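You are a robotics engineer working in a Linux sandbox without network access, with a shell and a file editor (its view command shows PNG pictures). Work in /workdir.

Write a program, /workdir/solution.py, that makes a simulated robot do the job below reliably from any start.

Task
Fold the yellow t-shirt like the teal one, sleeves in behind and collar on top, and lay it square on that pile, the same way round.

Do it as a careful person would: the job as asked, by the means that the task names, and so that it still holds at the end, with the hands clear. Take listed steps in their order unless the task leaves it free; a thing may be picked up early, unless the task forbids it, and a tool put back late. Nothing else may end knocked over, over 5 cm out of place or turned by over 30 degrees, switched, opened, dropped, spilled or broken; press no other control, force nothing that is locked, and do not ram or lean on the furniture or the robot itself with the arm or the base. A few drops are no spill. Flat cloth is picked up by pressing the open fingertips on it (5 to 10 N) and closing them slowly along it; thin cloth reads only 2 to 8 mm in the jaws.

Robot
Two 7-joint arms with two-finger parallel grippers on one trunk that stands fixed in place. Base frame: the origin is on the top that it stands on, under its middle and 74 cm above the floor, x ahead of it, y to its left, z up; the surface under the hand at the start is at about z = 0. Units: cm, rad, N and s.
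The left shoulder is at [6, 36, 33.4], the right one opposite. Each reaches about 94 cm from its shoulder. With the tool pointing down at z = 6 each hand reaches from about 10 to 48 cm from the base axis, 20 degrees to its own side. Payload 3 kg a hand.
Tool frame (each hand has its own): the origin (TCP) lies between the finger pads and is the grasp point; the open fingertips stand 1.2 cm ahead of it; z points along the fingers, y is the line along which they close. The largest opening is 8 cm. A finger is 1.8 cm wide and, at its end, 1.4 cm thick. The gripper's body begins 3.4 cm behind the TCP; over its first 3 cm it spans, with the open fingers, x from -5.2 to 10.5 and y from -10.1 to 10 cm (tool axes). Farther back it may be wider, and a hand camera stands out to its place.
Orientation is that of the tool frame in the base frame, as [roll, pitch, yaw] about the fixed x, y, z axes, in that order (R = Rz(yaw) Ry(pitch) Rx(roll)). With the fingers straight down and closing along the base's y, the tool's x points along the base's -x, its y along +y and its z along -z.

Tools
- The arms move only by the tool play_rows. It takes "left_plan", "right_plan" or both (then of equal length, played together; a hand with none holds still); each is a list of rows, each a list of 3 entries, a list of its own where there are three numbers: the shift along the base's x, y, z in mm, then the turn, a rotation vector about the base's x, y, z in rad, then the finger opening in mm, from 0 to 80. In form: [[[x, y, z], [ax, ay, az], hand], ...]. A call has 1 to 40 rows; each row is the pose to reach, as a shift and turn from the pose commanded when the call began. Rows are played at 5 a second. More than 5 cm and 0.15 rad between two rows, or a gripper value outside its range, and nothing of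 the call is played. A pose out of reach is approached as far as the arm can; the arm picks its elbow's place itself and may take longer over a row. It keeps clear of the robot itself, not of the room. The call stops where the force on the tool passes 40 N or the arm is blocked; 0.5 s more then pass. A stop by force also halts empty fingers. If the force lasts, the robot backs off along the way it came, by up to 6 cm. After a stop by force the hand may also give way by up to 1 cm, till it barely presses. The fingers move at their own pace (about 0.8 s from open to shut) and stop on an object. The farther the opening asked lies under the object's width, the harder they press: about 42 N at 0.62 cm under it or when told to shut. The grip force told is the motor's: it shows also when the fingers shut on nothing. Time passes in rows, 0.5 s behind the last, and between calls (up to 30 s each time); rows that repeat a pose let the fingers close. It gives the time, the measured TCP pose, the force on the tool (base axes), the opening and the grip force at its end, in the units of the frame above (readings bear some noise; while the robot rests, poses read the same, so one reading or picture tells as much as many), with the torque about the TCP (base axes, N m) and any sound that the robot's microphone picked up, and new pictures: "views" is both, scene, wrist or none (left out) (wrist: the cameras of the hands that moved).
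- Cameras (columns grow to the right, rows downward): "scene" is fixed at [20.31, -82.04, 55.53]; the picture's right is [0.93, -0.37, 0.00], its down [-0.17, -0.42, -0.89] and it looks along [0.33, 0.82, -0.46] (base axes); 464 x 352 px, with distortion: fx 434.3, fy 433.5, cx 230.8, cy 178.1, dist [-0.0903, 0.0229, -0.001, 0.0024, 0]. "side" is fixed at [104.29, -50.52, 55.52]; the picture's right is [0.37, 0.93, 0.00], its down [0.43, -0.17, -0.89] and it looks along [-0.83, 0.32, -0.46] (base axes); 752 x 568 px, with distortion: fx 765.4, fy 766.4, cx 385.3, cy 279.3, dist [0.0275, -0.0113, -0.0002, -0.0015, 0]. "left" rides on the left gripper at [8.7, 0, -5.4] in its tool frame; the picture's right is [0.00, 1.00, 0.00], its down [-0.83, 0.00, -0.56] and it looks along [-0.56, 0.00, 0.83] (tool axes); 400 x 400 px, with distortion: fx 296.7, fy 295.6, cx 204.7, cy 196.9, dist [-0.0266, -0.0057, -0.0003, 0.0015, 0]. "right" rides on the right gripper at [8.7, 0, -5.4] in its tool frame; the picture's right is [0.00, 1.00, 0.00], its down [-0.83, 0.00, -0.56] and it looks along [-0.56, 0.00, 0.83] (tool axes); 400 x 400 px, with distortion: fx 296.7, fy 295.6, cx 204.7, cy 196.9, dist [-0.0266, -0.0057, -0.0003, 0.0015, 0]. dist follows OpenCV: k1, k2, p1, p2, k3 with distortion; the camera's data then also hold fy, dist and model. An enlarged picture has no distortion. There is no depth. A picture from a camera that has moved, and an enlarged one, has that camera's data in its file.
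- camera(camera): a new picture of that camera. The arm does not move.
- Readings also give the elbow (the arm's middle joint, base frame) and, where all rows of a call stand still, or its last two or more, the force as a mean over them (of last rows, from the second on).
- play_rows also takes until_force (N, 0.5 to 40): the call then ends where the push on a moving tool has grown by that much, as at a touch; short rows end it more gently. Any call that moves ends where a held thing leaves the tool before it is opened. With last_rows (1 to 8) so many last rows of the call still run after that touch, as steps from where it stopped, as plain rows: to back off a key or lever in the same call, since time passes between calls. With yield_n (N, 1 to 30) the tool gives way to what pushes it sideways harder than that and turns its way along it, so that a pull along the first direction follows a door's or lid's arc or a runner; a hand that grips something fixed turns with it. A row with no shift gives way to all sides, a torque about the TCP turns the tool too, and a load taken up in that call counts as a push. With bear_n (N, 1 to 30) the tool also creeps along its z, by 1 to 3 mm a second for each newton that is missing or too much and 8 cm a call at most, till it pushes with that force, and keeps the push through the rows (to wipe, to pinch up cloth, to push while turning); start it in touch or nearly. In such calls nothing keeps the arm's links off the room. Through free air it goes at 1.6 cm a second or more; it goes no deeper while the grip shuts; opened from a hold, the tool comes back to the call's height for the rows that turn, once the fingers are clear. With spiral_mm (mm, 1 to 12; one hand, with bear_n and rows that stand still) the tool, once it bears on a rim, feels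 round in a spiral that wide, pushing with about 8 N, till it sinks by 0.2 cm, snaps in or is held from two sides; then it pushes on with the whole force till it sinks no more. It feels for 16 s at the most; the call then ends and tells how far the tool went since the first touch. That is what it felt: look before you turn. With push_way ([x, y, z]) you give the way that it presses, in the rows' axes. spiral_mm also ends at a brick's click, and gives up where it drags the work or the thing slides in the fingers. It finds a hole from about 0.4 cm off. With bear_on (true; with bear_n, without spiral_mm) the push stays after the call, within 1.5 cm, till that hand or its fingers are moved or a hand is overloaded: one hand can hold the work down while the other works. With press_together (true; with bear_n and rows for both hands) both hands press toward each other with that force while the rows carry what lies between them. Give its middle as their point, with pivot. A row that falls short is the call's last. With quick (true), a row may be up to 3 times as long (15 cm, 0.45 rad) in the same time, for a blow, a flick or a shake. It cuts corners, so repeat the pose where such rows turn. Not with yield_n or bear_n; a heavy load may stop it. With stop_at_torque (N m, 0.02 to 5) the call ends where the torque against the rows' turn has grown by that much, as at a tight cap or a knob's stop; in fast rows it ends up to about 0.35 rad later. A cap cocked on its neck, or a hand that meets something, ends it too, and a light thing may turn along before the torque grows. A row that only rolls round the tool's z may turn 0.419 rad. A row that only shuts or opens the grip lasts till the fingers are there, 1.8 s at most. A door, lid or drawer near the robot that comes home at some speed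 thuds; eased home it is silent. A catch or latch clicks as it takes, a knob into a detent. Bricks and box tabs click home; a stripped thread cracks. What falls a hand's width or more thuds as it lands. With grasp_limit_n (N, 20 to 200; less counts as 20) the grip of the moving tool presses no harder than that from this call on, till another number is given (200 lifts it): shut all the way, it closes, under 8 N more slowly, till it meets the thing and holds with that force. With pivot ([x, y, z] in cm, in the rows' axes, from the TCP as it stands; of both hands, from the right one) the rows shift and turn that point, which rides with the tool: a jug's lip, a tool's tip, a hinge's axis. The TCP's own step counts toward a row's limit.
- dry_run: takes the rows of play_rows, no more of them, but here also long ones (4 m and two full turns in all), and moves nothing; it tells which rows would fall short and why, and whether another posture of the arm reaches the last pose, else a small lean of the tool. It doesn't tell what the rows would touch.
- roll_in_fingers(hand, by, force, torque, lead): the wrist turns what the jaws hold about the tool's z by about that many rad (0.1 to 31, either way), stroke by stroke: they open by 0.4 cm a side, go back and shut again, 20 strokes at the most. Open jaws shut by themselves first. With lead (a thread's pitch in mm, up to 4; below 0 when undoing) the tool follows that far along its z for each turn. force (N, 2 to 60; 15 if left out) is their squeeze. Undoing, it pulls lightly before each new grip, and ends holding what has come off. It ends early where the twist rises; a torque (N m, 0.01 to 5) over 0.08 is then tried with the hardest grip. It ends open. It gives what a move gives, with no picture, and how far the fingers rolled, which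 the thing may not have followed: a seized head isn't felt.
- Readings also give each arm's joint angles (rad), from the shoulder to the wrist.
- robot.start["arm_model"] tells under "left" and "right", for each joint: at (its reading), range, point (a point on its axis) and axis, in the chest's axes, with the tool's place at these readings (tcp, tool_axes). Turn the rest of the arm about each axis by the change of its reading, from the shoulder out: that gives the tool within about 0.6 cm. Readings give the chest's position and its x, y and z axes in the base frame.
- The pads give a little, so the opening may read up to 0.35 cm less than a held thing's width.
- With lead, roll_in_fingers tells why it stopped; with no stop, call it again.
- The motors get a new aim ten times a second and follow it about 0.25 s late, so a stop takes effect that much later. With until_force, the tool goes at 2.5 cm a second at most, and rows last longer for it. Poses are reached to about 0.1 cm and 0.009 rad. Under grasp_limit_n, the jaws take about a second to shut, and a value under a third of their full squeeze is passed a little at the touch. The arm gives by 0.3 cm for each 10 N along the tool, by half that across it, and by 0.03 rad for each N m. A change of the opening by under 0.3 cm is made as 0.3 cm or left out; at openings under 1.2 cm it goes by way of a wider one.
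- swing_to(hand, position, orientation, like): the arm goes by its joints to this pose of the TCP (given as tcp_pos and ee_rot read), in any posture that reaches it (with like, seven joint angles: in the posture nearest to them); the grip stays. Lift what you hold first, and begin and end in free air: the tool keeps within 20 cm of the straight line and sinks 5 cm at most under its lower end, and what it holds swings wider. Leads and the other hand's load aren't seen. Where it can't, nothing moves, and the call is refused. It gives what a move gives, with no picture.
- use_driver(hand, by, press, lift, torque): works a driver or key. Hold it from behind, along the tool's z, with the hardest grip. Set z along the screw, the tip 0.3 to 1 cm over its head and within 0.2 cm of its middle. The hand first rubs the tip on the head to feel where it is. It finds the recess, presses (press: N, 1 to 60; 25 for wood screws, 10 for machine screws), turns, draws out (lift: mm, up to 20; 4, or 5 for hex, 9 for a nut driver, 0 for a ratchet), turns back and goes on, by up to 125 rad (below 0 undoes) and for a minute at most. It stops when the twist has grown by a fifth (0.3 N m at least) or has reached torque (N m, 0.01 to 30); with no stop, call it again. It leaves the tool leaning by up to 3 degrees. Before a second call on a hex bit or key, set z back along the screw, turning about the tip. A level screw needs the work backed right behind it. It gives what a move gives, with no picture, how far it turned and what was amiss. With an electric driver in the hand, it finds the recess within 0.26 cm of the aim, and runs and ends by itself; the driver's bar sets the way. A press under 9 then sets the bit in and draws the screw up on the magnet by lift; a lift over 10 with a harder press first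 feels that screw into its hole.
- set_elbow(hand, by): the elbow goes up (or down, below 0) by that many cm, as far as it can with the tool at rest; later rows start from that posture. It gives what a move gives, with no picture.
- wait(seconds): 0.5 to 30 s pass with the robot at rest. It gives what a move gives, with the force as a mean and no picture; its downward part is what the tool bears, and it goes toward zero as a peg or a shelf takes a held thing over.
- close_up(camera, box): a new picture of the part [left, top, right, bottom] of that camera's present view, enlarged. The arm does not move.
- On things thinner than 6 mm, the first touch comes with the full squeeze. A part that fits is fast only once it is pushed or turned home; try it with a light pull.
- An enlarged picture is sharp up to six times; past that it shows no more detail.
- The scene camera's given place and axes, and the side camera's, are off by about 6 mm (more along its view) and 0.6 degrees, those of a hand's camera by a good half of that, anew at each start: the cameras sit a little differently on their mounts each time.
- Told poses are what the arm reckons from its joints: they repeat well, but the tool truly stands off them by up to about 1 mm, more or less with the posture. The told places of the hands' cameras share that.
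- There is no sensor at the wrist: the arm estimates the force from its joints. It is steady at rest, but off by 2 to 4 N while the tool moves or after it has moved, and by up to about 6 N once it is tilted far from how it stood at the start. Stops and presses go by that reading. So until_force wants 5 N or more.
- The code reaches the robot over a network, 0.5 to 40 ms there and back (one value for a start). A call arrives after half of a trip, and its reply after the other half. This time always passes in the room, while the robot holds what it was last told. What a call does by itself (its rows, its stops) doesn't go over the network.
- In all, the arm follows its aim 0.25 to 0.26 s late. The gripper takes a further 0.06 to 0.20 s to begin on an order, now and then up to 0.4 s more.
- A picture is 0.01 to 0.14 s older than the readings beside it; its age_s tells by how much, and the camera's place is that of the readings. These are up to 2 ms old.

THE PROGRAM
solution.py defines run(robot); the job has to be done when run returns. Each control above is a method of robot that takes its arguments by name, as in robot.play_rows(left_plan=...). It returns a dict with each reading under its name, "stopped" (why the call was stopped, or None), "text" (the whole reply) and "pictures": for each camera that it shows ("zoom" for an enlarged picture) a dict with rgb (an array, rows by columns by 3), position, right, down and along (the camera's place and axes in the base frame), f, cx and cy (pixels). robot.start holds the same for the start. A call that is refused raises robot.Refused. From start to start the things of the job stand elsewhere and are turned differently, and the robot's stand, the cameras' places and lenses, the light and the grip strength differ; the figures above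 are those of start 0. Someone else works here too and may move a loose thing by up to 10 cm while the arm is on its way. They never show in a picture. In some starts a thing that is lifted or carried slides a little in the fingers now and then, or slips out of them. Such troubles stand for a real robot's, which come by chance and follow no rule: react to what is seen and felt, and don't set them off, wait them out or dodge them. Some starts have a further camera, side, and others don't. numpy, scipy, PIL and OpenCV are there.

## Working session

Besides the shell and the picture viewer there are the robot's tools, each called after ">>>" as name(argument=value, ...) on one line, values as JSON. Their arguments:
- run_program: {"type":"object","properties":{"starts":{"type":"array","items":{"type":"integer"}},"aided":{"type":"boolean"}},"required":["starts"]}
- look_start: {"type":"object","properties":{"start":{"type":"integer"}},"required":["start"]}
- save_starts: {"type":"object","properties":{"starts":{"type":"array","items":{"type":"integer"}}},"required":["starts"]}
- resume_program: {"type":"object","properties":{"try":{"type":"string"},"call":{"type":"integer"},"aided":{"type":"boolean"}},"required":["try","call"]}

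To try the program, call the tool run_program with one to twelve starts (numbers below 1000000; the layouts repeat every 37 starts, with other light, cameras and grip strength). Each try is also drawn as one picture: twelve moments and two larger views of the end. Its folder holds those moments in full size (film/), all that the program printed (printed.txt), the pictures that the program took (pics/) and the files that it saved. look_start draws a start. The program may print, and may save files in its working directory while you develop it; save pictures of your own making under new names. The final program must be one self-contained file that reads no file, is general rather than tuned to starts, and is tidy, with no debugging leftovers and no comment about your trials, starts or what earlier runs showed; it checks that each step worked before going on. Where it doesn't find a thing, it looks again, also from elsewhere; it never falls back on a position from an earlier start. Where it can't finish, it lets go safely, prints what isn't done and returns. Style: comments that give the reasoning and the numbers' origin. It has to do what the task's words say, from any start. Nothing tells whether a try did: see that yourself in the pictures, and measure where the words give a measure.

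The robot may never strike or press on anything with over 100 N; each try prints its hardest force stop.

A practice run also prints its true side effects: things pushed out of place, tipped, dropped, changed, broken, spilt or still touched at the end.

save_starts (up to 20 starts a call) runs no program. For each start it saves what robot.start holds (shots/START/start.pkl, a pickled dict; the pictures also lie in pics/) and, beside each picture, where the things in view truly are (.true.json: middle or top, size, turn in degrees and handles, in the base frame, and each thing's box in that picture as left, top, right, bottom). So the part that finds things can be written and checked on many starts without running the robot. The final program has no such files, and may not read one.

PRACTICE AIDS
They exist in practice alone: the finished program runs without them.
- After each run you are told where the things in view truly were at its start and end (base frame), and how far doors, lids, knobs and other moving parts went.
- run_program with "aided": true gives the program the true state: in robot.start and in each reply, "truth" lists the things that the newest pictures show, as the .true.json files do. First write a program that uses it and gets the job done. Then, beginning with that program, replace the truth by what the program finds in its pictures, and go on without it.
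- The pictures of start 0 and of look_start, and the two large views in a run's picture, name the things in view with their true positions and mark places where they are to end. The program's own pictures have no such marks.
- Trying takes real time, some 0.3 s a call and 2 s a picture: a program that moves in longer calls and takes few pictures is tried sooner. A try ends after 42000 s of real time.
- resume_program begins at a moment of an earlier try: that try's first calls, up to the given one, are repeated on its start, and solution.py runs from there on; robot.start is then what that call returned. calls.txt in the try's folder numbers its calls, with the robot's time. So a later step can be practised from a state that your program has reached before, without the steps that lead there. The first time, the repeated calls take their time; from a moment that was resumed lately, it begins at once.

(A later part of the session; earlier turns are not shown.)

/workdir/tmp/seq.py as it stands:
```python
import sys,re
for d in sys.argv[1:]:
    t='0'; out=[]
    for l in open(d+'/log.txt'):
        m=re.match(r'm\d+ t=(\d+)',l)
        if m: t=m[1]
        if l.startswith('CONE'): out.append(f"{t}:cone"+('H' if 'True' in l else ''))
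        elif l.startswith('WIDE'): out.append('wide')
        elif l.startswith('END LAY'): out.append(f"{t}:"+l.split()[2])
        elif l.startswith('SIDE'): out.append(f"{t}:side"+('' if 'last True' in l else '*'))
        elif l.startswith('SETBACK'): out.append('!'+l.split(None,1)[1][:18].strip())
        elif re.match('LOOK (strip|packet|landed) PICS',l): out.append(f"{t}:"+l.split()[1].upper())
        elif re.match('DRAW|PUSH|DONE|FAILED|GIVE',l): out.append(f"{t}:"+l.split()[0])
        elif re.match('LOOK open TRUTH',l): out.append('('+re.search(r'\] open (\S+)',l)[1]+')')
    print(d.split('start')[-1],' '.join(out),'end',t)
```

```bash
cd /workdir && cat dev/g_job.py dev/x9.py
```

```text
class Job(Worker):
    def __init__(self, robot):
        super().__init__(robot)
        self.stage, self.centre, self.heading, self.berth = 'open', None, 0.0, None
        self.known_sites, self.let_go, self.lays = {}, [], []
        self.shakes = self.slides = 0

    def sites(self, kind, hand):
        if (kind, hand) not in self.known_sites:
            if kind == 'side':
                lays = side_lays(hand, self.room)
            elif kind in ('shoulders', 'hem'):
                lays = end_lays(hand, kind, {(h, site.frame.sign): site for h in HANDS for site in self.sites('side', h)[::-1]})
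            else:
                lays = dict(cone=cone_lays, wide=wide_lays)[kind](hand)
            self.known_sites[kind, hand] = find_sites(self.room, lays, dict(cone=10, side=50).get(kind, 20))
            LOG('sites', kind, hand, [round(float(s.total), 1) for s in self.known_sites[kind, hand][:3]])
        return self.known_sites[kind, hand]

    def survey(self):
        self.swing({h: camera_pose(np.array([33, 24 * SIDE[h], 72]), [40, 24 * SIDE[h]]) for h in HANDS})
        pics = [self.arms.picture(h) for h in HANDS]
        LOG.truth(LOG.last, 'SURVEY')
        pile = min((find_pile([pic], (35, 28 * SIDE[h])) for h, pic in zip(HANDS, pics)), key=lambda f: f[0])[1]
        self.room = Room(*find_table(pics), pile)
        LOG('room', self.room.edges, pile.origin, round(np.degrees(pile.angle)))
        shape = max((Shape(pics, (35, y), self.cloth_height) for y in (-20, 25)), key=lambda s: s.area)
        self.centre = shape.points.mean(0)
        return shape

    def cloth_height(self, xy):
        return self.room.height(xy) + dict(strip=1.0, packet=1.7, landed=1.5).get(self.stage, 0.5)

    def watch_pile(self, target):
        hand = pile_hand(self.room)
        self.swing({OTHER[hand]: PARKED[OTHER[hand]][0]})
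        return self.watch(hand, target, 46)

    def see_shirt(self):
        for _ in range(2):
            shape = Shape((self.watch_pile if self.stage == 'landed' else self.look)(self.centre), self.centre, self.cloth_height)
            LOG.truth(LOG.last, 'LOOK ' + self.stage)
            if shape.area < 100:
                return self.survey()
            before, self.centre = self.centre, shape.points.mean(0)
            if length(self.centre - before) < 15:
                break
        LOG('area', round(shape.area), 'print', shape.printed)
        return shape

    def inset(self, usual):
        return usual + 0.4 * min(self.empty_pinches, 3)

    def carry_plan(self, grips, tracks, cost, note, **options):
        tracks = carried(grips, tracks)
        cost += 0.3 * worry(self.room.off_robot(swept({h: track[1:5] for h, track in tracks.items()})).min())
        cost += 0.003 * length(tracks['left'][4] - tracks['left'][1])
        return Plan(self.room, facing(tracks), [h for h in HANDS if h not in self.holding], cost, note, **options)

    def lay_plans(self, options):
        options = [(grips, tracks, site, cost, note) for grips, tracks, site, cost, note in options
                   if direction(grips['left'] - grips['right'])[1] > -0.75 and min(self.room.footing(grips[h][:2]) for h in HANDS if h not in self.holding) > 0.7]
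        options.sort(key=lambda o: o[2].total + o[3] + min(reach_cost(o[0]) / 2, 5))
        return [self.carry_plan(grips, {h: self.room.over_pile(site.frame(track)) for h, track in tracks.items()}, site.cost + cost, (site, note), twist_cost=0.4)
                for grips, tracks, site, cost, note in options[:30]]

    def shake_out(self, shape, spot, heading, by_hem=False):
        plans = []
        for holder in self.holding or HANDS:
            sleeve_hand = OTHER[holder] if by_hem else holder
            later = min([site.total for site in self.sites('wide', sleeve_hand)] + [20])
            for site in self.sites('cone', holder)[:6]:
                high, low = site.frame(site.lay.tracks[holder][:2])
                middle = [middle_yaw(holder, xy) for xy in (spot, high)]
                h0, h1 = middle + wrap(np.array([heading, site.frame.angle + np.pi]) - middle)
                track = [(*spot, h0), (*(spot + 0.15 * (high - spot))[:2], max(24, spot[2]), h0), (*(spot + high)[:2] / 2, 50, (h0 + h1) / 2),
                         (*high[:2], 55, h1), (*low, h1)]
                plans.append(Plan(self.room, {holder: track}, {holder} - self.holding, site.cost + 0.5 * later, (site.frame, sleeve_hand),
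                                  (0,) if self.holding else TWISTS[:5] + (np.pi,)))
        stops, (frame, sleeve_hand) = self.take(shape, plans, 28, 0.2)
        self.stage, self.centre, self.let_go = 'open', frame([0, 15]), []
        self.shakes, self.lays = self.shakes + 1, []
        self.move(*stops)

        holder, = self.holding
        held = self.arms.now(holder)[:3]
        shape = Shape(self.watch(OTHER[holder], frame([0, 6]), 40), frame([0, 6]), self.cloth_height)
        LOG.truth(LOG.last, 'WATCH cone')
        points = shape.grid.xy[shape.depth > self.inset(1.0)]
        points = points[(length(points - frame([0, 4])) < 20) & (self.room.footing(points) > 1)]
        if not len(points):
            raise Setback('the trailing tip is out of reach')
        grips = {holder: held, OTHER[holder]: self.room.spot(points[length(points - held[:2]).argmax()])}
        stops, (site, _) = self.take(shape, self.lay_plans((grips, site.lay.tracks, site, 0, None) for site in self.sites('wide', sleeve_hand)))
        LOG('WIDE', site.frame.origin, round(np.degrees(site.frame.angle)), site.frame.sign, 'sleeve hand', sleeve_hand, 'laycost', site.lay.cost)
        self.centre = site.frame([0, -15])
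        self.let_go = self.carry_and_lay(stops, feel=2.0)

    def shoulder_grip(self, shape, top, x):
        return self.room.spot(top([x, np.clip(shape.extent(top, 1, [x], 1)[0], -5.5, -1) - self.inset(1.3)]))

    def side_options(self, grips, points, top, up, cost):
        for hand in HANDS:
            for site in self.sites('side', hand):
                flips = site.frame.sign != top.sign
                further = 1 if up != flips else 0 if flips else 2
                yield pair(hand, *grips), pair(hand, *side_tracks(site.lay.drag, points)), site, cost + 1.5 * further, not further

    def lay_on_side(self, shape, tops, corners):
        options, rough = [], False
        for flaw, collar, hem in find_flat_sides(shape, corners):
            grips = self.shoulder_grip(shape, collar, GRIP_LINE), self.room.spot(hem([GRIP_LINE, -43 + self.inset(1.3)]))
            LOG('  side', collar.sign, 'chord', length(grips[0] - grips[1]), 'inside', shape.inside(grips[0][:2]), 'up', face_up(shape, collar))
            if shape.inside(grips[0][:2]) > 0.8:
                points = SHOULDER, SHOULDER - [0, length(grips[0] - grips[1]) + STRETCH]
                options += self.side_options(grips, points, collar, face_up(shape, collar), 2 * flaw)
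        if ROUGH and not options and not self.lays:
            for flaw, top in tops[:1]:
                near = [tip for tip in self.let_go if length(tip - top([16.3, -43])) < 15]
                hem = shape.tip(near[0], top.axes[0] - top.axes[1], 7, self.room, self.inset(1.15)) if near else None
                if hem is not None and face_up(shape, top):
                    points, rough = (SHOULDER, (15, SHOULDER[1] - 37.3)), True
                    options += [o for o in self.side_options((self.shoulder_grip(shape, top, GRIP_LINE), self.room.spot(hem)), points, top, True, 0) if o[-1]]
        stops, (site, last) = self.take(shape, self.lay_plans(options))
        self.berth, self.centre, self.stage = site.frame, site.frame([-3, -20]), 'side' if last else 'open'
        self.lays.append('side')
        LOG('SIDE berth', site.frame([0, -21.5]), round(np.degrees(site.frame.angle)), site.frame.sign, 'drag', site.lay.drag, 'rough', rough, 'last', last)
        self.carry_and_lay(stops, feel=0.8 if rough else 0)

    def end_options(self, kind, grips, up):
        half = (length((grips[0] - grips[1])[:2]) + STRETCH) / 2
        for hand, flips in itertools.product(HANDS, (False, True)):
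            for site in self.sites(kind, hand):
                yield pair(hand, *grips[::-1 if flips else 1]), pair(hand, *end_tracks(kind, half, site.lay.drag)), site, 1.5 * (up == flips), flips

    def lay_by_end(self, shape, kind, options):
        stops, (site, flips) = self.take(shape, self.lay_plans(options if self.lays[-1:] != [kind] else []))
        self.centre = site.frame([0, -21])
        self.lays.append(kind)
        LOG('END LAY', kind, self.centre, round(np.degrees(site.frame.angle)), 'drag', site.lay.drag, 'flips', flips)
        self.carry_and_lay(stops)

    def lay_by_hem(self, shape, tops, corners):
        options = []
        for a, b in itertools.permutations(corners, 2):
            frame = Frame(b.apex, bearing(a.apex - b.apex) + np.pi / 2)
            if abs(length(a.apex - b.apex) - 32) < 3.5 and all(frame.axes[1] @ sum(c.edges) > 0.7 and abs(c.edges @ frame.axes[0]).max() > 0.95 for c in (a, b)):
                options += self.end_options('hem', [self.room.spot(c.apex + self.inset(1.3) * sum(c.edges)) for c in (a, b)], shape.printed > 15)
        self.lay_by_end(shape, 'hem', options)

    def lay_by_shoulders(self, shape, tops, corners):
        options = []
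        for _, top in tops[:1]:
            top = Frame(top.origin, top.angle)
            xs = np.arange(SHOULDER_X, 7, -0.5)
            seam = np.interp(xs, *HALF_OUTLINE[:8].T)
            flat = [xs[(shape.inside(top(np.c_[way * (xs + 1), seam - 1.8])) > 0.3) & (shape.extent(top, 1, way * xs, 1) < seam + 2.5)] * way for way in (1, -1)]
            LOG('  shoulders', [x[:1] for x in flat], 'up', face_up(shape, top))
            if all(len(x) for x in flat):
                options += self.end_options('shoulders', [self.shoulder_grip(shape, top, x[0]) for x in flat], face_up(shape, top))
        self.lay_by_end(shape, 'shoulders', options)

    def open_out(self, shape):
        tops = find_tops(shape)
        corners = [c for c in shape.corners() if c.flaw < 0.8 and shape.area > 550 and all(length(c.apex - top(CUFF)) > 11 for _, top in tops)]
        LOG('tops', [(round(f, 2), t.sign) for f, t in tops], 'corners', [(round(float(c.flaw), 2), c.apex.round(1).tolist()) for c in shape.corners()[:4]])
        for lay in (self.lay_on_side, self.lay_by_hem, self.lay_by_shoulders) if len(self.lays) < 7 else ():
            try:
                return lay(shape, tops, corners)
            except NoWay as why:
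                LOG('NoWay', lay.__name__, why)
        lobes = shape.lobes()
        if not self.shakes:
            lobes = sorted((lobe for lobe in lobes[1:] if lobe[0] > 0.8 * lobes[1][0]), key=lambda lobe: length(lobe[1] - lobes[0][1])) + lobes
        grips = [(top(CUFF), bearing(top([0, -25]) - top(CUFF)), False) for flaw, top in tops if flaw < 0.37]
        grips += [(c.apex + self.inset(1.3) * sum(c.edges), bearing(sum(c.edges)), True) for c in corners]
        grips += [(spot + self.inset(0) * unit(heading), heading, False) for _, spot, heading in lobes]
        for spot, heading, by_hem in [grip for grip in grips if self.room.footing(grip[0]) > 1.2][:4]:
            try:
                LOG('CONE', spot, 'by hem', by_hem)
                return self.shake_out(shape, self.room.spot(spot), heading, by_hem)
            except NoWay:
                if self.holding:
                    raise
        raise Setback('no part of the shirt is in reach')

    def fold(self, shape, tracks, opening, thickness, speed):
        stops, _ = self.take(shape, [Plan(self.room, facing(pair(hand, *tracks)), twist_cost=0.3) for hand in HANDS], opening, thickness)
        self.move(*at_speed(stops, speed))
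        self.release(HANDS)

    def fold_far_side(self, shape):
        far = [top for flaw, top in find_tops(shape) if top.sign != self.berth.sign and flaw < 0.45]
        if not far or face_up(shape, far[0]):
            return False
        flaw, frame = fit(shape, FLAT_SIDE, far[0])
        near = -shape.extent(frame, 0, np.arange(-39, -5, 3), -1)
        bottom = shape.extent(frame, 1, np.arange(-6, 14, 3), -1)
        cuff = shape.tip(far[0](CUFF), frame.axes[0] + 0.25 * frame.axes[1], 3.5, self.room, self.inset(0.9))
        hem = shape.tip(frame(HEM_CORNER), frame.axes[0] - frame.axes[1], 6, self.room, self.inset(1.0))
        worst = max(flaw / 0.5, abs(near - FOLD).max() / 2.0, abs(bottom + 43).max() / 2)
        LOG('half-laid flaw', flaw, 'worst', worst, 'near', near.round(1), 'bottom', bottom.round(1), 'far', shape.extent(frame, 0, np.arange(-39, -20, 3), 1).round(1))
        if cuff is None or hem is None or worst > 1 + 0.2 * (self.lays.count('side') - 1):
            return False
        tracks = []
        for spot, edge, end_z in ((cuff, near[-4:].mean(), 3.5), (hem, near[:4].mean(), 3.0)):
            (x, y), z = frame.local(spot), self.room.spot(spot)[2]
            fold = FOLD + 0.7 + 0.6 * (FOLD - edge)
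            tracks.append(frame(arc((x, y), (2 * fold - x - 0.5 * (z - 1.5), y), z, end_z)))
        self.fold(shape, tracks, 28, 0, 14)
        self.stage, self.centre, self.heading = 'strip', frame([0, -21]), frame.angle
        return True

    def fold_in_half(self, shape):
        frame = squared(shape, self.heading)
        frame = Frame(frame([0, shape.extent(frame, 1, [0], 1)[0] + 1.3]), frame.angle)
        flaw, collar = fit(shape, COLLAR, frame)
        edges = np.array([way * shape.extent(frame, 0, np.arange(-40, -5, 3), way) for way in (1, -1)])
        bottom = shape.extent(frame, 1, (1, -1) * (edges[:, 0] - 1.8), -1)
        LOG('strip collar', flaw, frame.local(collar.origin), wrap(collar.angle - frame.angle), 'edges', edges.round(1), 'bottom', bottom)
        if flaw > 0.4 or abs(frame.local(collar.origin)[0]) > 2 or abs(edges - FOLD).max() > 2.5 or abs(bottom + 43).max() > 4:
            return False
        tracks = []
        for way, edge, y in zip((1, -1), edges[:, 0], bottom + self.inset(1.1)):
            track = arc((way * (edge - self.inset(0.8)), y), (way * (edges[:, 0].mean() - 0.8), -48.6 - y), 1.5, 4.2)
            tracks.append(frame(track + np.outer([0, 1, 1, 1, 0.6], [way * SPREAD, 0, 0])))
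        self.fold(shape, tracks, 36, 0.15, 16)
        self.stage, self.centre = 'packet', frame([0, -11])
        return True

    def measure_packet(self, shape):
        frame = squared(shape, self.heading)
        local = frame.local(shape.outline)
        size = np.ptp(local, axis=0)
        frame = Frame(frame([0, local[:, 1].min() + size[1] / 2]), frame.angle)
        ys = np.linspace(2.5 - size[1] / 2, size[1] / 2 - 4.5, 7)
        LOG('packet size', size, 'right', shape.extent(frame, 0, ys, 1).round(1), 'left', shape.extent(frame, 0, ys, -1).round(1),
            'fold', shape.extent(frame, 1, np.arange(-7.5, 8, 2.5), -1).round(1), 'top', shape.extent(frame, 1, np.arange(-7.5, 8, 2.5), 1).round(1))
        return (frame, size) if abs(size - 2 * PILE_HALF[::-1]).max() < 4.5 else (None, size)

    def transfer(self, shape):
        frame, size = self.measure_packet(shape)
        if not frame:
            return False
        flaw, pile = find_pile(self.watch_pile(self.room.pile.origin), self.room.pile.origin)
        LOG.truth(LOG.last, 'WATCH pile')
        LOG('pile', flaw, pile and (pile.origin.round(1), round(np.degrees(pile.angle), 1)))
        pile = self.room.pile = pile if flaw < 0.5 else self.room.pile
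        y = shape.extent(frame, 1, [-6.5, 6.5], -1).mean() + self.inset(1.3)
        xs = np.array([shape.extent(frame, 0, [y + 1], way)[0] - way * self.inset(1.0) for way in (1, -1)])
        grips = pair(corner_hand(self.room), *(self.room.spot(frame([x, y])) for x in xs))
        plans = [self.carry_plan(grips, landing(self.room, (xs[0] - xs[1] + SPREAD) / 2, y, size[1] / 2 - y, short), 0.2 * short, short, twist_cost=0.5)
                 for short in (0, *range(9, 22, 2))]
        stops, short = self.take(shape, plans, 38, 0.5)
        LOG('TRANSFER', short)
        self.stage, self.centre, self.heading, self.slides = 'landed', pile([0, short]), pile.angle, 0
        self.carry_and_lay(stops, speeds=(17, 14, 10))
        return True

    def square_up(self, shape):
        frame, size = self.measure_packet(shape)
        if not frame:
            return False
        pile = self.room.pile
        off, turn = pile.local(frame.origin), wrap(frame.angle - pile.angle)
        LOG('LANDED off', off, 'turn', np.degrees(turn))
        if abs(off[0]) < 1.4 and off[1] < 1.4 or self.slides >= 2:
            self.stage = 'done'
            return True
        axis = int(off[1] > abs(off[0]))
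        way = -np.sign(off[axis])
        grip = np.eye(2)[axis] * (shape.extent(frame, axis, [0], way)[0] - way * self.inset(1.3))
        start, end = self.room.spot(frame(grip)), pile(grip)
        yaw = pile.angle + axis * np.pi / 2 + turn * np.array([1, 1, 0.5, 0, 0])
        track = np.c_[start[:2] + np.outer([0, 0.08, 0.5, 0.95, 1], end - start[:2]), [start[2], *PILE_TOP + np.array([DRAG_Z, DRAG_Z, DRAG_Z, 2.4])], yaw]
        hand = pile_hand(self.room)
        stops, _ = self.take(shape, [Plan(self.room, {hand: track}, [hand], twists=(0, np.pi), twist_cost=0,
                                          leans=[(t, 0) for t in (0, 0.25, -0.25, 0.5, -0.5)] + [(0, -0.3), (0, -0.5)])], 38, 0.5)
        LOG('SLIDE', axis, way)
        self.centre, self.slides = pile.origin, self.slides + 1
        self.move(*at_speed(stops, 8))
        self.release([hand], 38)
        return True

    def recover(self):
        self.holding = {h for h in self.holding if self.arms.width(h) > 0.08}
        high = [h for h in self.holding if self.arms.now(h)[2] > 12]
        keeper = max(high, key=lambda h: self.room.free(self.arms.now(h)[:2]), default=None)
        self.release([h for h in HANDS if h != keeper and self.arms.grip[h] < 50])
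        if keeper:
            now = self.arms.now(keeper)
            self.shake_out(None, now[:3], now[3])

    def run(self):
        shape = self.survey()
        steps = dict(side=self.fold_far_side, strip=self.fold_in_half, packet=self.transfer, landed=self.square_up)
        setbacks = 0
        while self.arms.reading['time_s'] < TIME[self.stage] and setbacks < 8:
            try:
                if shape is None:
                    self.recover()
                elif self.stage == 'open' or not steps[self.stage](shape):
                    self.stage = 'open'
                    if self.arms.reading['time_s'] > TIME['open']:
                        break
                    self.open_out(shape)
                if self.stage == 'done':
                    return
                shape = self.see_shirt()
            except Setback as why:
                LOG('SETBACK', why)
                setbacks, shape = setbacks + 1, None
        self.release(list(self.holding))


def run(robot):
    global ROUGH, STRETCH, SHOULDER_X, SPREAD, DRAG_Z, TIME
    k = STARTS.index(START) if START in STARTS else START
    ROUGH = k < 3
    STRETCH = 0.7
    SHOULDER_X = (12.5, 11, 9.5)[k % 3]
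    SPREAD = (0.3, 0.8)[k % 2]
    DRAG_Z = (2.6, 3.4)[k // 2 % 2]
    TIME = dict(open=230, side=270, strip=300, packet=330, landed=380)
    LOG('variant', ROUGH, SHOULDER_X, SPREAD, DRAG_Z)
    try:
        Job(robot).run()
    except Exception:
        import traceback
        LOG('FAILED', traceback.format_exc()[-900:])


STARTS = [3, 4, 12, 0, 9, 11, 21, 30, 15, 1, 5, 8]
```

```bash
cd /workdir && cat dev/x10.py dev/air.py dev/dry.py tmp/base.py tmp/t68.py
```

```text
def drop_heap(job, shape):
    c=shape.points.mean(0); h=min(HANDS,key=lambda h:length(c-BASE[h])); room=job.room; a=job.arms
    job.swing({OTHER[h]:PARKED[OTHER[h]][0]}); yaw=middle_yaw(h,c)
    a.swing(h,pose(c,20,yaw)); a.move({h:pose(c,6,yaw,grip=80)},{h:pose(c,2.5,yaw,grip=80),'speed':8},{h:pose(c,2.5,yaw)})
    k=np.argmin(room.edges-c@room.ways.T+100*((room.ways@(c-BASE[h]))<0)+100*(room.ways@(room.pile.origin-c)>15)); out=c+room.ways[k]*(room.edges[k]-c@room.ways[k]+20)
    a.move({h:pose(c,30,yaw)},{h:pose(out,30,yaw)},{h:pose(out,30,yaw,grip=80)})


def measure(job, expect, tag):
    flaw, pile = find_pile(job.watch(pile_hand(job.room), expect, 46), expect)
    LOG.truth(LOG.last, tag)
    LOG('pile', flaw, 'moved', job.room.pile.local(pile.origin), 'turned', np.degrees(wrap(pile.angle - job.room.pile.angle)), 'at', pile.origin, np.degrees(pile.angle))
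    job.room.pile = pile


def draw(job, by, force, speed):
    room = job.room; hand = pile_hand(room); a = job.arms
    plans = [Plan(room, {hand: np.c_[room.pile([(x, y, PILE_TOP + 1.2), (x + by[0], y + by[1], PILE_TOP + 1.2)]), [room.pile.angle] * 2]}, [hand], 0.05 * (abs(x) + abs(y)), (x, y),
                  (0, 1.57, -1.57, np.pi), 0, [(0, 0)]) for x, y in ((0, 0), (0, 3), (2.5, 2))]
    plan, hover, stops = job.approach(plans, 80)
    start, end = (changed(s[hand], grip=80) for s in stops)
    LOG('DRAW', by, force, plan.note, 'yaw', np.degrees(wrap(start[3] - room.pile.angle)))
    a.move(hover, {hand: backed(start, 2.5)}, {hand: backed(start, 0.4), 'speed': 6})
    start, end = backed(start, 0.4), backed(end, 0.4)
    a.move({hand: start}, {hand: start}, {hand: end, 'speed': speed}, bear_n=force, push_way=[0, 0, -1])
    a.move({hand: backed(a.now(hand), 10)})
    measure(job, room.pile(by), 'DRAWN')


def push(job, home, lean, speed):
    room = job.room; hand = pile_hand(room); a = job.arms
    z = 0.5 + 0.9 * np.sin(lean) + 1.2 * np.cos(lean)
    track = np.array([(*room.pile([0, 11.45 + 3]), z, room.pile.angle), (*room.pile([0, 11.45 + 0.7]), z, room.pile.angle), (*home([0, 11.45 + 0.7]), z, home.angle)])
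    headroom, room.headroom = room.headroom, lambda poses: 9 + 0 * poses[..., 0]
    plan, hover, stops = job.approach([Plan(room, {hand: track}, [hand], 0, None, (0,), 0, [(-lean, 0)])], 80)
    stops = [{hand: changed(s[hand], grip=80)} for s in stops]
    LOG('PUSH', lean)
    a.move(hover, {hand: backed(stops[0][hand], 2.5)}, dict(stops[0], speed=6), views='wrist')
    a.move(dict(stops[1], speed=5), dict(stops[2], speed=speed), views='both')
    a.move({hand: backed(a.now(hand), 10)})
    room.headroom = headroom
    measure(job, home.origin, 'PUSHED')


def run(robot):
    try:
        job = Job(robot); shape = job.survey(); a = job.arms
        drop_heap(job, shape)
        measure(job, job.room.pile.origin, 'FIRST')
        home = job.room.pile
        k = STARTS.index(START)
        for force, speed in (((6, 5), (9, 5), (12, 5), (16, 8))[k % 4], ((12, 10), (16, 5), (6, 10), (9, 10))[k % 4]):
            if home.origin[1] > 0:
                draw(job, np.array([0, 10.0]), force, speed)
                draw(job, job.room.pile.local(home.origin), force, speed)
            else:
                draw(job, np.array([0, 15.0]), force, speed)
                push(job, home, (0.5, 0.65, 0.75)[k % 3], speed)
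    except Exception:
        import traceback
        LOG('FAILED', traceback.format_exc()[-900:])


STARTS = [0, 3, 4, 9, 11, 30, 15, 35, 26, 2, 5]


# ---- practice only: a virtual shirt, to test the arms' motions without waking the cloth ----
import sys
def _stack():
    fr=sys._getframe(1); names={}
    while fr: names.setdefault(fr.f_code.co_name,fr.f_locals); fr=fr.f_back
    return names
class Virtual:
    poly=None; red=None; n=0; job=None
def _pic(arms,h):
    p=arms.now(h); M=attitude(p).as_matrix(); room=Virtual.job.room
    c=dict(position=p[:3]+M@[8.7,0,-5.4],right=M@[0,1,0],down=M@[-.829,0,-.56],along=M@[-.56,0,.829],f=296.7,cx=200,cy=200)
    v,u=np.indices((400,400)); d=c['along']+((u-c['cx'])/c['f'])[...,None]*c['right']+((v-c['cy'])/c['f'])[...,None]*c['down']
    im=np.zeros((400,400,3),np.uint8); im[:]=(90,120,95)
    def fill(poly,z,col,where=None):
        Q=(c['position']+d*((z-c['position'][2])/np.minimum(d[...,2:],-1e-3)))[...,:2]
        m=np.zeros((1000,1000),np.uint8); cv2.fillPoly(m,[np.int32(np.round((np.array(poly)+90)*5*8))],1,shift=3)
        q=((Q+90)*5).astype(np.float32); hit=cv2.remap(m,q[...,0],q[...,1],cv2.INTER_NEAREST)>0
        if where: hit&=where(Q)
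        im[hit]=col
    fill(room.pile(PILE_OUTLINE),3.8,(40,120,125))
    for poly,col in ((Virtual.poly,(190,160,50)),(Virtual.red,(200,40,30))):
        if poly is not None:
            fill(poly,0.6,col,lambda Q:room.off_pile(Q)>-0.5); fill(poly,4.7,col,lambda Q:room.off_pile(Q)<1)
    return dict(c,rgb=im)
_picture,_release,_width,_survey=Arms.picture,Worker.release,Arms.width,Job.survey
def picture(self,camera):
    if Virtual.poly is None: return _picture(self,camera)
    LOG.last={}; names=_stack()
    if 'shake_out' in names and 'watch' in names:
        Virtual.poly,Virtual.red=names['shake_out']['frame']([(-5,0),(5,2),(4,30),(-4,30)]),None
    return _pic(self,camera)
def release(self,hands,opening=32):
    _release(self,hands,opening); names=_stack(); H=HALF_OUTLINE; V=Virtual
    if 'recover' in names or V.poly is None: return
    red=[(-3,-12),(3,-12),(3,-18),(-3,-18)]; V.red=None
    if 'shake_out' in names:
        site=names['shake_out']['site']; f=site.frame; V.n+=1; short=site.lay.pinches[0,1]+12.9; V.up=START%2==0
        if START%3==0 and V.n==1: V.poly=f([(-16,-30+short),(16,-30+short),(16,-14),(23,1),(-23,1),(-16,-14)])
        else:
            pts=np.r_[H[6:0:-1],H[:10]*[-1,1]]-[4,-27]; pts=np.c_[pts@[0.785,0.62],short-pts@[-0.62,0.785]]
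            V.poly=f(np.r_[[(24.5,1),(24.5,-3)],pts[1:],[(-24.5,-1),(-24.5,1)]])
            if V.up: V.red=f([(3,-10),(7,-10),(7,-6),(3,-6)])
    elif 'lay_by_end' in names:
        l=names['lay_by_end']; F=l['site'].frame; V.up=V.up!=l['flips']; V.poly=F(mirrored(H))
        if V.up: V.red=F(red)
    elif 'lay_on_side' in names:
        F=self.berth; V.poly=F(np.r_[H*[-1,1],[(9.1,-43),(9.1,-2.2)],H[4::-1]]); V.up=not names['lay_on_side']['last']
        if V.up: V.red=F(red)
    elif 'fold_far_side' in names:
        V.poly=names['fold_far_side']['frame'](mirrored(np.r_[H[:5],[(9.1,-2.2),(9.1,-43)]]))
    elif 'fold_in_half' in names:
        f=names['fold_in_half']['frame']; V.poly=Frame(f([0,-11.3]),f.angle)(PILE_OUTLINE)
    elif 'transfer' in names: V.poly=self.room.pile(PILE_OUTLINE+[0,names['transfer']['short']])
    elif 'square_up' in names: V.poly=self.room.pile(PILE_OUTLINE)
def survey(self):
    if Virtual.poly is not None: return Shape(self.look(self.centre),self.centre,0.5)
    shape=_survey(self); Virtual.job=self
    if hasattr(self.arms.robot,'mock'): Virtual.poly=shape.outline; return shape
    c=shape.points.mean(0); h=min(HANDS,key=lambda h:length(c-BASE[h])); room=self.room
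    self.swing({OTHER[h]:PARKED[OTHER[h]][0]}); yaw=middle_yaw(h,c)
    self.arms.swing(h,pose(c,20,yaw)); self.arms.move({h:pose(c,6,yaw,grip=80)},{h:pose(c,2.5,yaw,grip=80),'speed':8},{h:pose(c,2.5,yaw)})
    k=np.argmin(room.edges-c@room.ways.T+100*((room.ways@(c-BASE[h]))<0)+100*(room.ways@(room.pile.origin-c)>15)); out=c+room.ways[k]*(room.edges[k]-c@room.ways[k]+20)
    self.arms.move({h:pose(c,30,yaw)},{h:pose(out,30,yaw)},{h:pose(out,30,yaw,grip=80)}); self.arms.reading=self.arms.robot.wait(seconds=1)
    LOG('DROPPED'); Virtual.poly=shape.outline
    return shape
Arms.picture,Worker.release,Job.survey=picture,release,survey
Arms.width=lambda self,h:max(_width(self,h),0.3)
Shape.change=lambda *a:0
Log.shot=lambda *a:None


# ---- practice only: swings and dry runs alone (after air) ----
def survey(self):
    if Virtual.poly is not None: return Shape(self.look(self.centre),self.centre,0.5)
    shape=_survey(self); Virtual.job=self; Virtual.poly=shape.outline
    return shape
def take(self,shape,plans,opening=30,thickness=0):
    if not plans: raise NoWay('no place')
    names=list(_stack()); LOG('TAKE',names[1:4])
    plan,hover,stops=self.approach(plans,opening)
    if 'shake_out' in names and not self.holding: self.holding|=set(plan.pinching); self.swing(stops[-1])
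    return stops[1:],plan.note
def _release(self,hands,opening=32): self.holding=set()
Job.survey=survey; Worker.take=take; Worker.move=lambda *a,**k:None
Worker.carry_and_lay=lambda self,*a,**k:(self.release(HANDS),[])[1]
Worker.look=lambda self,target:[_fake(self,target)]
def _fake(self,target):
    class A:
        def now(s,h): return camera_pose(np.array([*target,70.0]),target+[0.01,0])
    LOG.last={}
    return _pic(A(),'left')
_run=run
def run(robot):
    global STARTS
    STARTS=[-1,-2,-3]+list(range(37)); _run(robot)
import sys,pickle,numpy as np
sys.path.insert(0,'/workdir/tmp')
src=''.join(open(f'/workdir/dev/{f}.py').read() for f in ('a_core','b_arms','c_plan','d_shirt','e_see','f_moves','g_job'))
class L_:
    def __call__(s,*a): pass
LOG=L_()
exec(src)
LAY=pickle.load(open('/workdir/tmp/layouts.pkl','rb')); LAY[25].update(ways=LAY[26]['ways'],edges=LAY[26]['edges'])
def room_of(n,by=(0,0)):
    l=LAY[n]; e=l['edges'].copy()
    if n==21: e[2]=5
    elif l['pile'][1]<0: e[1]=120-e[3]
    else: e[2]=120-e[0]
    f=Frame(l['pile'][:2],l['collar'])
    return Room(l['ways'],e,Frame(f(by),f.angle))
exec(open('/workdir/tmp/base.py').read())
import time
class L2:
    def __call__(s,*a): print('    ',*a)
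LOG=L2()
def show(room,s):
    parts=[round(min(e+Plan(room,facing(placed(s.frame,t)),twists=TWISTS[:3]).cost for e,t in st),1) for st in s.lay.later]
    return f"{s.total:.1f} @{s.frame([0,-21.5]).round().tolist()} {np.degrees(s.frame.angle):.0f} s{s.frame.sign} d{s.lay.drag} own{s.total-s.cost:.1f} {[float(p) for p in parts]}"
for n in map(int,sys.argv[1:]):
    r0=room_of(n); home=r0.pile; cands=[0]
    t=time.time()
    if home.origin[1]>0:
      for way in (1,-1):
        for x in range(48*way,0,-3*way):
            g=Frame(home([x,0]),home.angle)
            if way_is_clear(r0,g) and min(p.cost for p in draw_plans(r0,g))<1: cands.append(x); break
    for x in cands:
        room=room_of(n,(x,0)); print(n,'park',x); room.docked=find_docks(room,home)[0]
        best=[s for h in HANDS for s in find_sites(room,side_lays(h,room),12)[:2]]
        print('      draw',round(float(min(p.cost for p in draw_plans(room,room.docked.pile))),1),*[show(room,s) for s in sorted(best,key=lambda s:s.total)[:2]],sep=' | ',flush=True)
    print('   cpu',round(time.time()-t,1))
```

View /workdir/start0/pics/000_side.png

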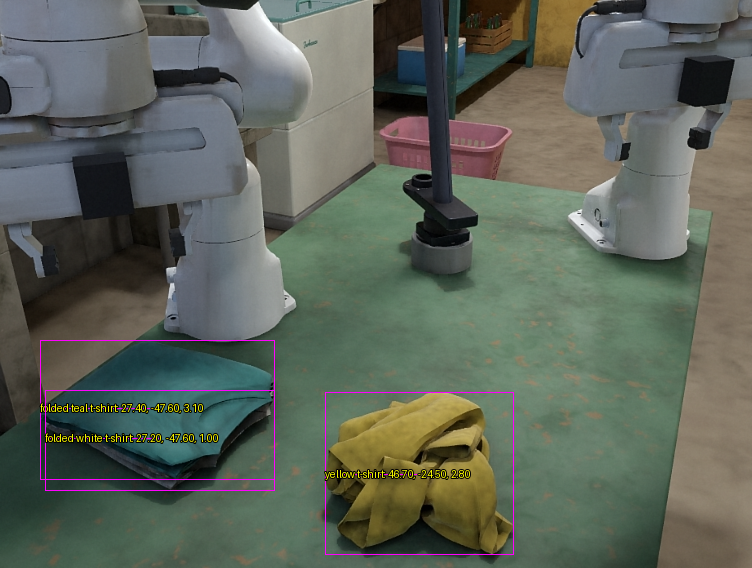

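```bash
cd /workdir && cat tmp/widths.py; python tmp/widths.py runs/019* runs/016* 2>&1 | head -70; python tmp/seq.py runs/019* | cut -c1-400
```

```text
import sys,re
for d in sys.argv[1:]:
    L=open(d+'/log.txt').read().split('\n'); print('==',d)
    for i,l in enumerate(L):
        if 'bear_n' in l and l.startswith('m'):
            w=re.findall(r'([lr]):\[([^\]]*)\] F\[[^\]]*\] w([\d.]+)',l)
            nxt=[x for x in L[i+1:i+4] if re.match('SIDE|END|WIDE|SETB|TRANS|SLIDE',x)]
            m=[x for x in L[i+1:i+9] if x.startswith('m')][:1]
            w2=re.findall(r' w([\d.]+)',m[0]) if m else ''
            pic=[x for x in L[i+1:i+12] if x.startswith('HANG PICS')][:1]
            print(l.split()[1],' '.join(f'{h}[{p}] {x}' for h,p,x in w),'->',w2,(nxt or [''])[0][:70],pic)
== runs/019_start0
t=26.5 r[51.4, -33.0, 1.4, 2.1, 0.0, -0.0] 0.3 -> ['0.3']  []
t=47.1 l[35.6, -4.0, 1.5, -1.1, 0.0, -0.0] 0.36 -> ['0.33', '0.3'] WIDE [29.3, -25.99] 230 -1 sleeve hand right laycost 0.0 ['HANG PICS 027']
t=91.3 l[48.4, -6.5, 1.4, -1.5, 0.0, 0.0] 0.27 r[51.0, -28.8, 1.5, 1.7, 0.0, 0.0] 0.36 -> ['0.27', '0.36'] END LAY shoulders [45.29, -15.53] 310 drag 11 flips False ['HANG PICS 046']
t=121.9 l[41.2, 7.3, 1.5, -0.9, 0.0, 0.0] 0.24 r[64.3, -21.5, 1.5, 2.2, 0.0, 0.0] 0.39 -> ['0.21', '0.36'] SIDE berth [30.0, -8.0] 220 1 drag 4 rough False last True ['HANG PICS 063']
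t=156.8 l[38.0, 13.3, 1.4, -1.1, 0.0, -0.0] 0.36 r[51.6, -12.4, 1.4, 2.1, -0.0, -0.0] 0.39 -> ['0.33', '0.39'] END LAY hem [31.88, -8.68] 340 drag 11 flips True ['HANG PICS 080']
t=203.5 r[6.6, -14.6, 1.7, 0.5, -0.5, -0.2] 0.24 -> ['0.24']  []
t=221.8 l[38.6, 0.9, 1.6, -1.0, 0.0, -0.0] 0.42 -> ['0.42', '0.24'] WIDE [32.01, -34.7] 220 1 sleeve hand left laycost 0.0 ['HANG PICS 115']
== runs/019_start1
t=29.8 l[33.0, 41.5, 1.5, -2.1, -0.1, -0.2] 0.23 -> ['0.2']  []
t=50.7 r[25.2, 4.3, 1.4, 1.4, -0.0, 0.0] 0.36 -> ['0.2', '0.36'] WIDE [22.86, 28.57] 160 1 sleeve hand left laycost 0.0 ['HANG PICS 028']
t=82.7 l[55.5, 30.8, 1.5, -2.7, 0.0, -0.0] 0.2 -> ['0.2']  []
t=104.4 r[34.5, 0.5, 1.5, 1.6, 0.0, 0.0] 0.33 -> ['0.2', '0.33'] WIDE [20.73, 37.14] 170 -1 sleeve hand right laycost 0.56 ['HANG PICS 057']
== runs/019_start11
t=32.2 r[50.1, -30.5, 1.5, 2.2, 0.0, 0.0] 0.34 -> ['0.34']  []
t=53.5 l[36.3, -0.8, 1.5, -1.2, 0.0, -0.0] 0.42 -> ['0.38', '0.34'] WIDE [30.64, -25.3] 240 -1 sleeve hand right laycost 0.0 ['HANG PICS 028']
t=96.0 l[33.5, 7.0, 1.4, -0.5, 0.0, -0.0] 0.45 r[58.8, -8.2, 1.5, 2.6, 0.0, -0.0] 0.26 -> ['0.42', '0.24'] END LAY hem [31.88, -8.68] 340 drag 11 flips True ['HANG PICS 047']
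t=131.2 l[14.7, 8.5, 1.6, -0.3, -0.3, 0.1] 0.38 r[50.1, -3.4, 1.5, 2.3, 0.0, -0.0] 0.38 -> ['0.35', '0.37'] SIDE berth [28.0, -6.0] 220 1 drag 9 rough False last True ['HANG PICS 065']
t=158.3 l[51.6, -2.8, 1.5, -2.2, 0.0, 0.0] 0.26 r[33.2, -29.4, 1.6, 1.0, -0.2, -0.2] 0.22 -> ['0.26', '0.21']  []
t=182.9 l[37.9, 15.6, 1.5, -1.4, 0.0, -0.0] 0.59 r[48.1, 2.6, 1.6, 2.2, -0.0, 0.0] 0.4 -> ['0.58', '0.38']  []
t=209.4 l[21.3, 1.8, 2.1, -0.9, 0.0, -0.0] 0.64 r[31.5, -11.2, 2.1, 2.2, 0.0, 0.0] 0.56 -> ['0.61', '0.54'] TRANSFER 13 ['HANG PICS 113']
t=236.3 r[27.9, -41.7, 6.4, -0.8, -0.5, 0.1] 0.19 -> ['0.19'] SLIDE 1 -1.0 []
t=249.1 r[20.8, -50.3, 6.1, -0.9, -0.4, 0.4] 0.27 -> ['0.27'] SLIDE 1 -1.0 []
== runs/019_start12
t=27.5 r[55.8, -41.0, 1.5, 2.2, 0.0, 0.0] 0.28 -> ['0.28']  []
t=49.4 l[41.4, -10.6, 1.8, -1.3, 0.0, 0.0] 0.36 -> ['0.34', '0.25'] WIDE [31.3, -29.99] 230 -1 sleeve hand right laycost 0.0 ['HANG PICS 028']
t=94.5 l[37.5, 0.9, 1.5, -0.7, 0.0, -0.0] 0.31 r[59.6, -18.0, 1.5, 2.9, 0.0, -0.0] 0.28 -> ['0.31', '0.25'] END LAY hem [31.53, -13.29] 320 drag 3 flips True ['HANG PICS 047']
t=130.7 l[50.2, -13.7, 1.4, -3.8, 0.0, -0.0] 0.36 r[21.0, 8.6, 1.4, -0.7, -0.0, 0.0] 0.25 -> ['0.34', '0.25'] SIDE berth [40.0, -10.0] 130 1 drag 4 rough False last True ['HANG PICS 066']
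t=165.7 l[21.1, -2.6, 1.5, -0.8, 0.0, 0.0] 0.39 r[46.4, -28.3, 1.6, 2.3, 0.0, 0.0] 0.48 -> ['0.39', '0.45'] SIDE berth [40.0, -10.0] 130 1 drag 4 rough False last False ['HANG PICS 083']
t=195.6 l[22.9, -3.3, 1.5, -0.8, -0.0, -0.0] 0.42 r[48.2, -29.6, 1.5, 2.3, 0.0, 0.0] 0.31 -> ['0.39', '0.28'] SIDE berth [40.0, -10.0] 130 1 drag 4 rough False last True ['HANG PICS 099']
t=223.9 l[60.7, -17.5, 1.5, -2.7, 0.0, -0.0] 0.28 r[36.2, -30.2, 1.5, 0.5, -0.1, -0.1] 0.25 -> ['0.28', '0.25'] END LAY hem [31.73, -11.0] 330 drag 7 flips True ['HANG PICS 115']
== runs/019_start15
t=26.6 r[53.0, -43.7, 1.4, 2.2, 0.0, 0.0] 0.22 -> ['0.22']  []
t=47.7 l[31.0, -4.8, 1.4, -1.1, 0.0, -0.0] 0.43 -> ['0.43', '0.22'] WIDE [31.3, -29.99] 230 -1 sleeve hand right laycost 0.0 ['HANG PICS 028']
t=90.6 l[52.8, -11.4, 1.5, -1.5, -0.0, -0.0] 0.26 r[54.7, -30.1, 1.4, 1.7, -0.0, -0.0] 0.43 -> ['0.22', '0.37'] END LAY shoulders [41.29, -19.53] 310 drag 7 flips False ['HANG PICS 047']
t=120.6 l[36.8, 3.9, 1.5, -0.9, 0.0, -0.0] 0.29 r[60.5, -24.8, 1.4, 2.3, 0.0, 0.0] 0.35 -> ['0.27', '0.35'] SIDE berth [34.0, -18.0] 300 1 drag 14 rough False last True ['HANG PICS 064']
t=149.8 l[42.4, 2.9, 1.5, -2.8, 0.0, -0.0] 0.4 r[15.0, -5.0, 1.6, 0.3, -0.1, -0.0] 0.42 -> ['0.35', '0.38'] END LAY hem [40.47, -20.71] 140 drag 11 flips True ['HANG PICS 081']
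t=178.3 r[48.8, -46.7, 1.4, 1.1, -0.0, -0.0] 0.21 -> ['0.19']  []
t=199.6 l[29.5, -5.0, 1.6, -1.0, 0.0, -0.0] 0.38 -> ['0.35', '0.19'] WIDE [27.56, -28.14] 230 1 sleeve hand left laycost 0.0 ['HANG PICS 108']
t=230.9 l[31.1, -6.2, 1.6, -2.9, -0.2, -0.1] 0.24 r[12.6, -10.1, 1.8, 0.2, -0.3, -0.1] 0.0 -> ['8.0', '7.97'] SETBACK a pinch caught nothing []
== runs/019_start21
t=35.7 r[20.5, 24.2, 1.6, 4.7, 0.0, 0.2] 0.48 -> ['0.3']  []
t=54.7 l[32.1, -8.0, 1.7, -1.2, -0.0, -0.0] 0.42 -> ['0.42', '0.27'] WIDE [29.86, -32.44] 220 -1 sleeve hand right laycost 0.0 ['HANG PICS 030']
t=87.2 l[16.3, -20.0, 1.7, 0.2, -0.0, -0.0] 0.33 -> ['0.3']  []
t=104.1 r[30.7, -0.4, 1.6, 1.8, 0.0, 0.0] 0.42 -> ['0.3', '0.39'] WIDE [29.86, -28.44] 220 -1 sleeve hand right laycost 0.0 ['HANG PICS 063']
t=153.6 l[50.7, -9.6, 1.6, -3.5, 0.0, -0.0] 0.24 r[24.4, 0.5, 1.5, -0.4, 0.0, -0.0] 0.36 -> ['0.24', '0.33'] END LAY hem [37.32, -12.12] 110 drag 11 flips True ['HANG PICS 080']
t=191.3 l[24.2, -0.3, 1.5, -1.3, 0.0, -0.0] 0.36 r[36.1, -36.3, 1.6, 1.9, -0.1, 0.2] 0.27 -> ['0.36', '0.27'] SIDE berth [46.0, -8.0] 70 1 drag 9 rough False last True ['HANG PICS 097']
t=226.4 l[41.9, 11.7, 1.5, -0.3, -0.0, -0.0] 0.39 r[62.4, 5.2, 1.6, 2.8, 0.0, -0.0] 0.3 -> ['0.33', '0.3'] END LAY shoulders [30.12, -7.32] 160 drag 11 flips True ['HANG PICS 114']
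== runs/019_start3
t=33.8 r[58.5, -33.0, 1.5, 2.7, -0.0, -0.0] 0.36 -> ['0.35']  []
t=54.3 l[30.1, -11.0, 1.4, -0.8, 0.0, -0.0] 0.39 -> ['0.39', '0.34'] WIDE [30.64, -25.3] 240 -1 sleeve hand right laycost 0.0 ['HANG PICS 029']
t=96.4 l[47.7, -2.2, 1.4, -2.8, 0.0, -0.0] 0.36 r[12.1, -13.1, 1.8, 0.3, -0.3, -0.2] 0.36 -> ['0.35', '0.34'] SIDE berth [42.0, -6.0] 140 1 drag 4 rough True last True ['HANG PICS 050']
t=133.9 l[35.0, 13.8, 1.6, -2.2, -0.0, -0.0] 0.15 r[22.4, -3.2, 1.5, 0.9, 0.0, -0.0] 0.4 -> ['0.0', '0.4'] END LAY shoulders [45.29, -15.53] 310 drag 11 flips True []
t=160.9 l[40.2, -3.3, 1.5, -1.2, 0.0, -0.0] 0.36 -> ['0.33', '0.39'] WIDE [29.3, -23.99] 230 -1 sleeve hand right laycost 0.0 ['HANG PICS 084']
t=193.3 r[47.8, -38.7, 1.8, 1.6, -0.0, -0.0] 0.58 -> ['0.3']  []
t=214.2 l[32.3, -9.1, 1.4, -0.9, 0.0, -0.0] 0.45 -> ['0.44', '0.3'] WIDE [31.56, -28.14] 230 1 sleeve hand left laycost 0.0 ['HANG PICS 111']
== runs/019_start30
t=31.6 r[48.8, -31.0, 1.5, 2.9, 0.0, -0.0] 0.25 -> ['0.25']  []
t=47.6 l[25.8, -16.5, 1.4, -0.7, 0.0, -0.0] 0.27 -> ['0.27', '0.25'] WIDE [31.3, -29.99] 230 -1 sleeve hand right laycost 0.0 ['HANG PICS 027']
t=90.2 l[50.9, -10.9, 1.5, -1.4, 0.0, -0.0] 0.18 r[54.3, -32.6, 1.4, 1.7, 0.0, 0.0] 0.36 -> ['0.18', '0.34'] END LAY shoulders [41.29, -21.53] 310 drag 7 flips False ['HANG PICS 046']
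t=124.1 l[38.3, 1.8, 1.5, -2.4, 0.0, 0.0] 0.31 r[18.0, -16.7, 1.7, 0.7, -0.3, -0.3] 0.29 -> ['0.29', '0.29'] END LAY hem [31.73, -11.0] 330 drag 7 flips False ['HANG PICS 064']
t=158.0 l[39.3, -29.2, 1.5, -3.7, 0.0, 0.0] 0.41 r[8.8, -9.3, 1.8, -0.1, -0.3, -0.1] 0.05 -> ['7.99', '7.96'] SETBACK a pinch caught nothing []
t=189.8 l[18.8, 6.8, 1.6, -0.5, -0.1, 0.1] 0.31 r[49.8, -10.6, 1.5, 2.6, 0.0, 0.0] 0.38 -> ['0.29', '0.38'] SIDE berth [36.0, -20.0] 300 1 drag 14 rough False last True ['HANG PICS 100']
t=218.2 l[36.9, 1.4, 1.5, -0.8, 0.0, 0.0] 0.34 r[57.4, -20.4, 1.5, 2.3, 0.0, -0.0] 0.31 -> ['0.29', '0.29']  []
t=249.5 l[16.3, -8.7, 1.8, -4.8, 0.0, 0.2] 0.22 r[29.4, -1.1, 1.6, 3.6, -0.2, -0.1] 0.27 -> ['0.22', '0.25']  []
t=282.8 l[26.4, -28.4, 1.7, -0.0, 0.0, -0.0] 0.5 r[40.8, -20.6, 1.8, 3.6, -0.2, -0.1] 0.68 -> ['0.47', '0.61'] TRANSFER 13 ['HANG PICS 153']
t=309.6 r[27.2, -48.1, 6.4, -0.8, -0.3, 0.4] 0.31 -> ['0.31'] SLIDE 1 -1.0 []
t=323.4 r[18.2, -56.8, 6.1, -0.7, -0.4, 0.3] 0.29 -> ['0.27'] SLIDE 1 -1.0 []
== runs/019_start4
t=27.3 r[45.5, -23.0, 1.5, 2.7, 0.0, 0.0] 0.24 -> ['0.24']  []
0 5:cone wide (0.67) 91:shoulders (0.89) 121:side 156:hem (0.76) 181:coneH wide (0.49) end 238
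1 4:cone wide (0.71) 67:coneH wide (0.62) !stopped in row 3 ( (0.62) !stopped in row 4 ( (0.62) !stopped in row 5 ( (0.62) !stopped in row 5 ( (0.62) !stopped in row 5 ( (0.62) !stopped in row 5 ( (0.62) !stopped in row 4 ( end 232
11 4:cone wide (0.72) 96:hem (0.97) 131:side 168:STRIP 193:PACKET 227:LANDED 242:LANDED 253:LANDED end 253
12 5:cone wide (0.69) 94:hem (0.93) 130:side 165:side* (0.74) 195:side 223:hem (0.67) end 240
15 5:cone wide (0.65) 90:shoulders (0.84) 120:side 149:hem (0.78) 167:coneH wide (0.62) !a pinch caught not end 234
21 5:cone wide (0.53) 72:coneH wide (0.66) 153:hem (0.94) 191:side 226:shoulders (0.7) end 246
3 5:cone wide (0.66) 96:side 133:shoulders !the cloth slipped wide (0.55) 178:coneH wide (0.53) end 233
30 4:cone wide (0.73) 90:shoulders (0.83) 124:hem (0.87) !a pinch caught not (0.87) 189:side 228:STRIP 264:PACKET !an arm fell short 302:LANDED 315:LANDED 328:LANDED end 328
4 5:cone wide (0.68) 85:side 121:side* (0.75) 154:hem (0.74) 187:side 220:side* (0.71) end 234
5 5:cone wide (0.66) 92:hem (0.94) !a pinch caught not (0.95) 157:side* (0.8) 194:side 208:coneH wide (0.7) end 261
8 5:cone wide (0.73) 62:coneH !stopped in row 10 (0.58) 96:cone wide (0.53) 159:shoulders (0.59) 202:hem (0.88) !a pinch caught not end 243
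9 5:cone wide (0.71) 92:hem (0.97) 127:side 173:STRIP 201:PACKET 234:LANDED 249:LANDED end 249
```

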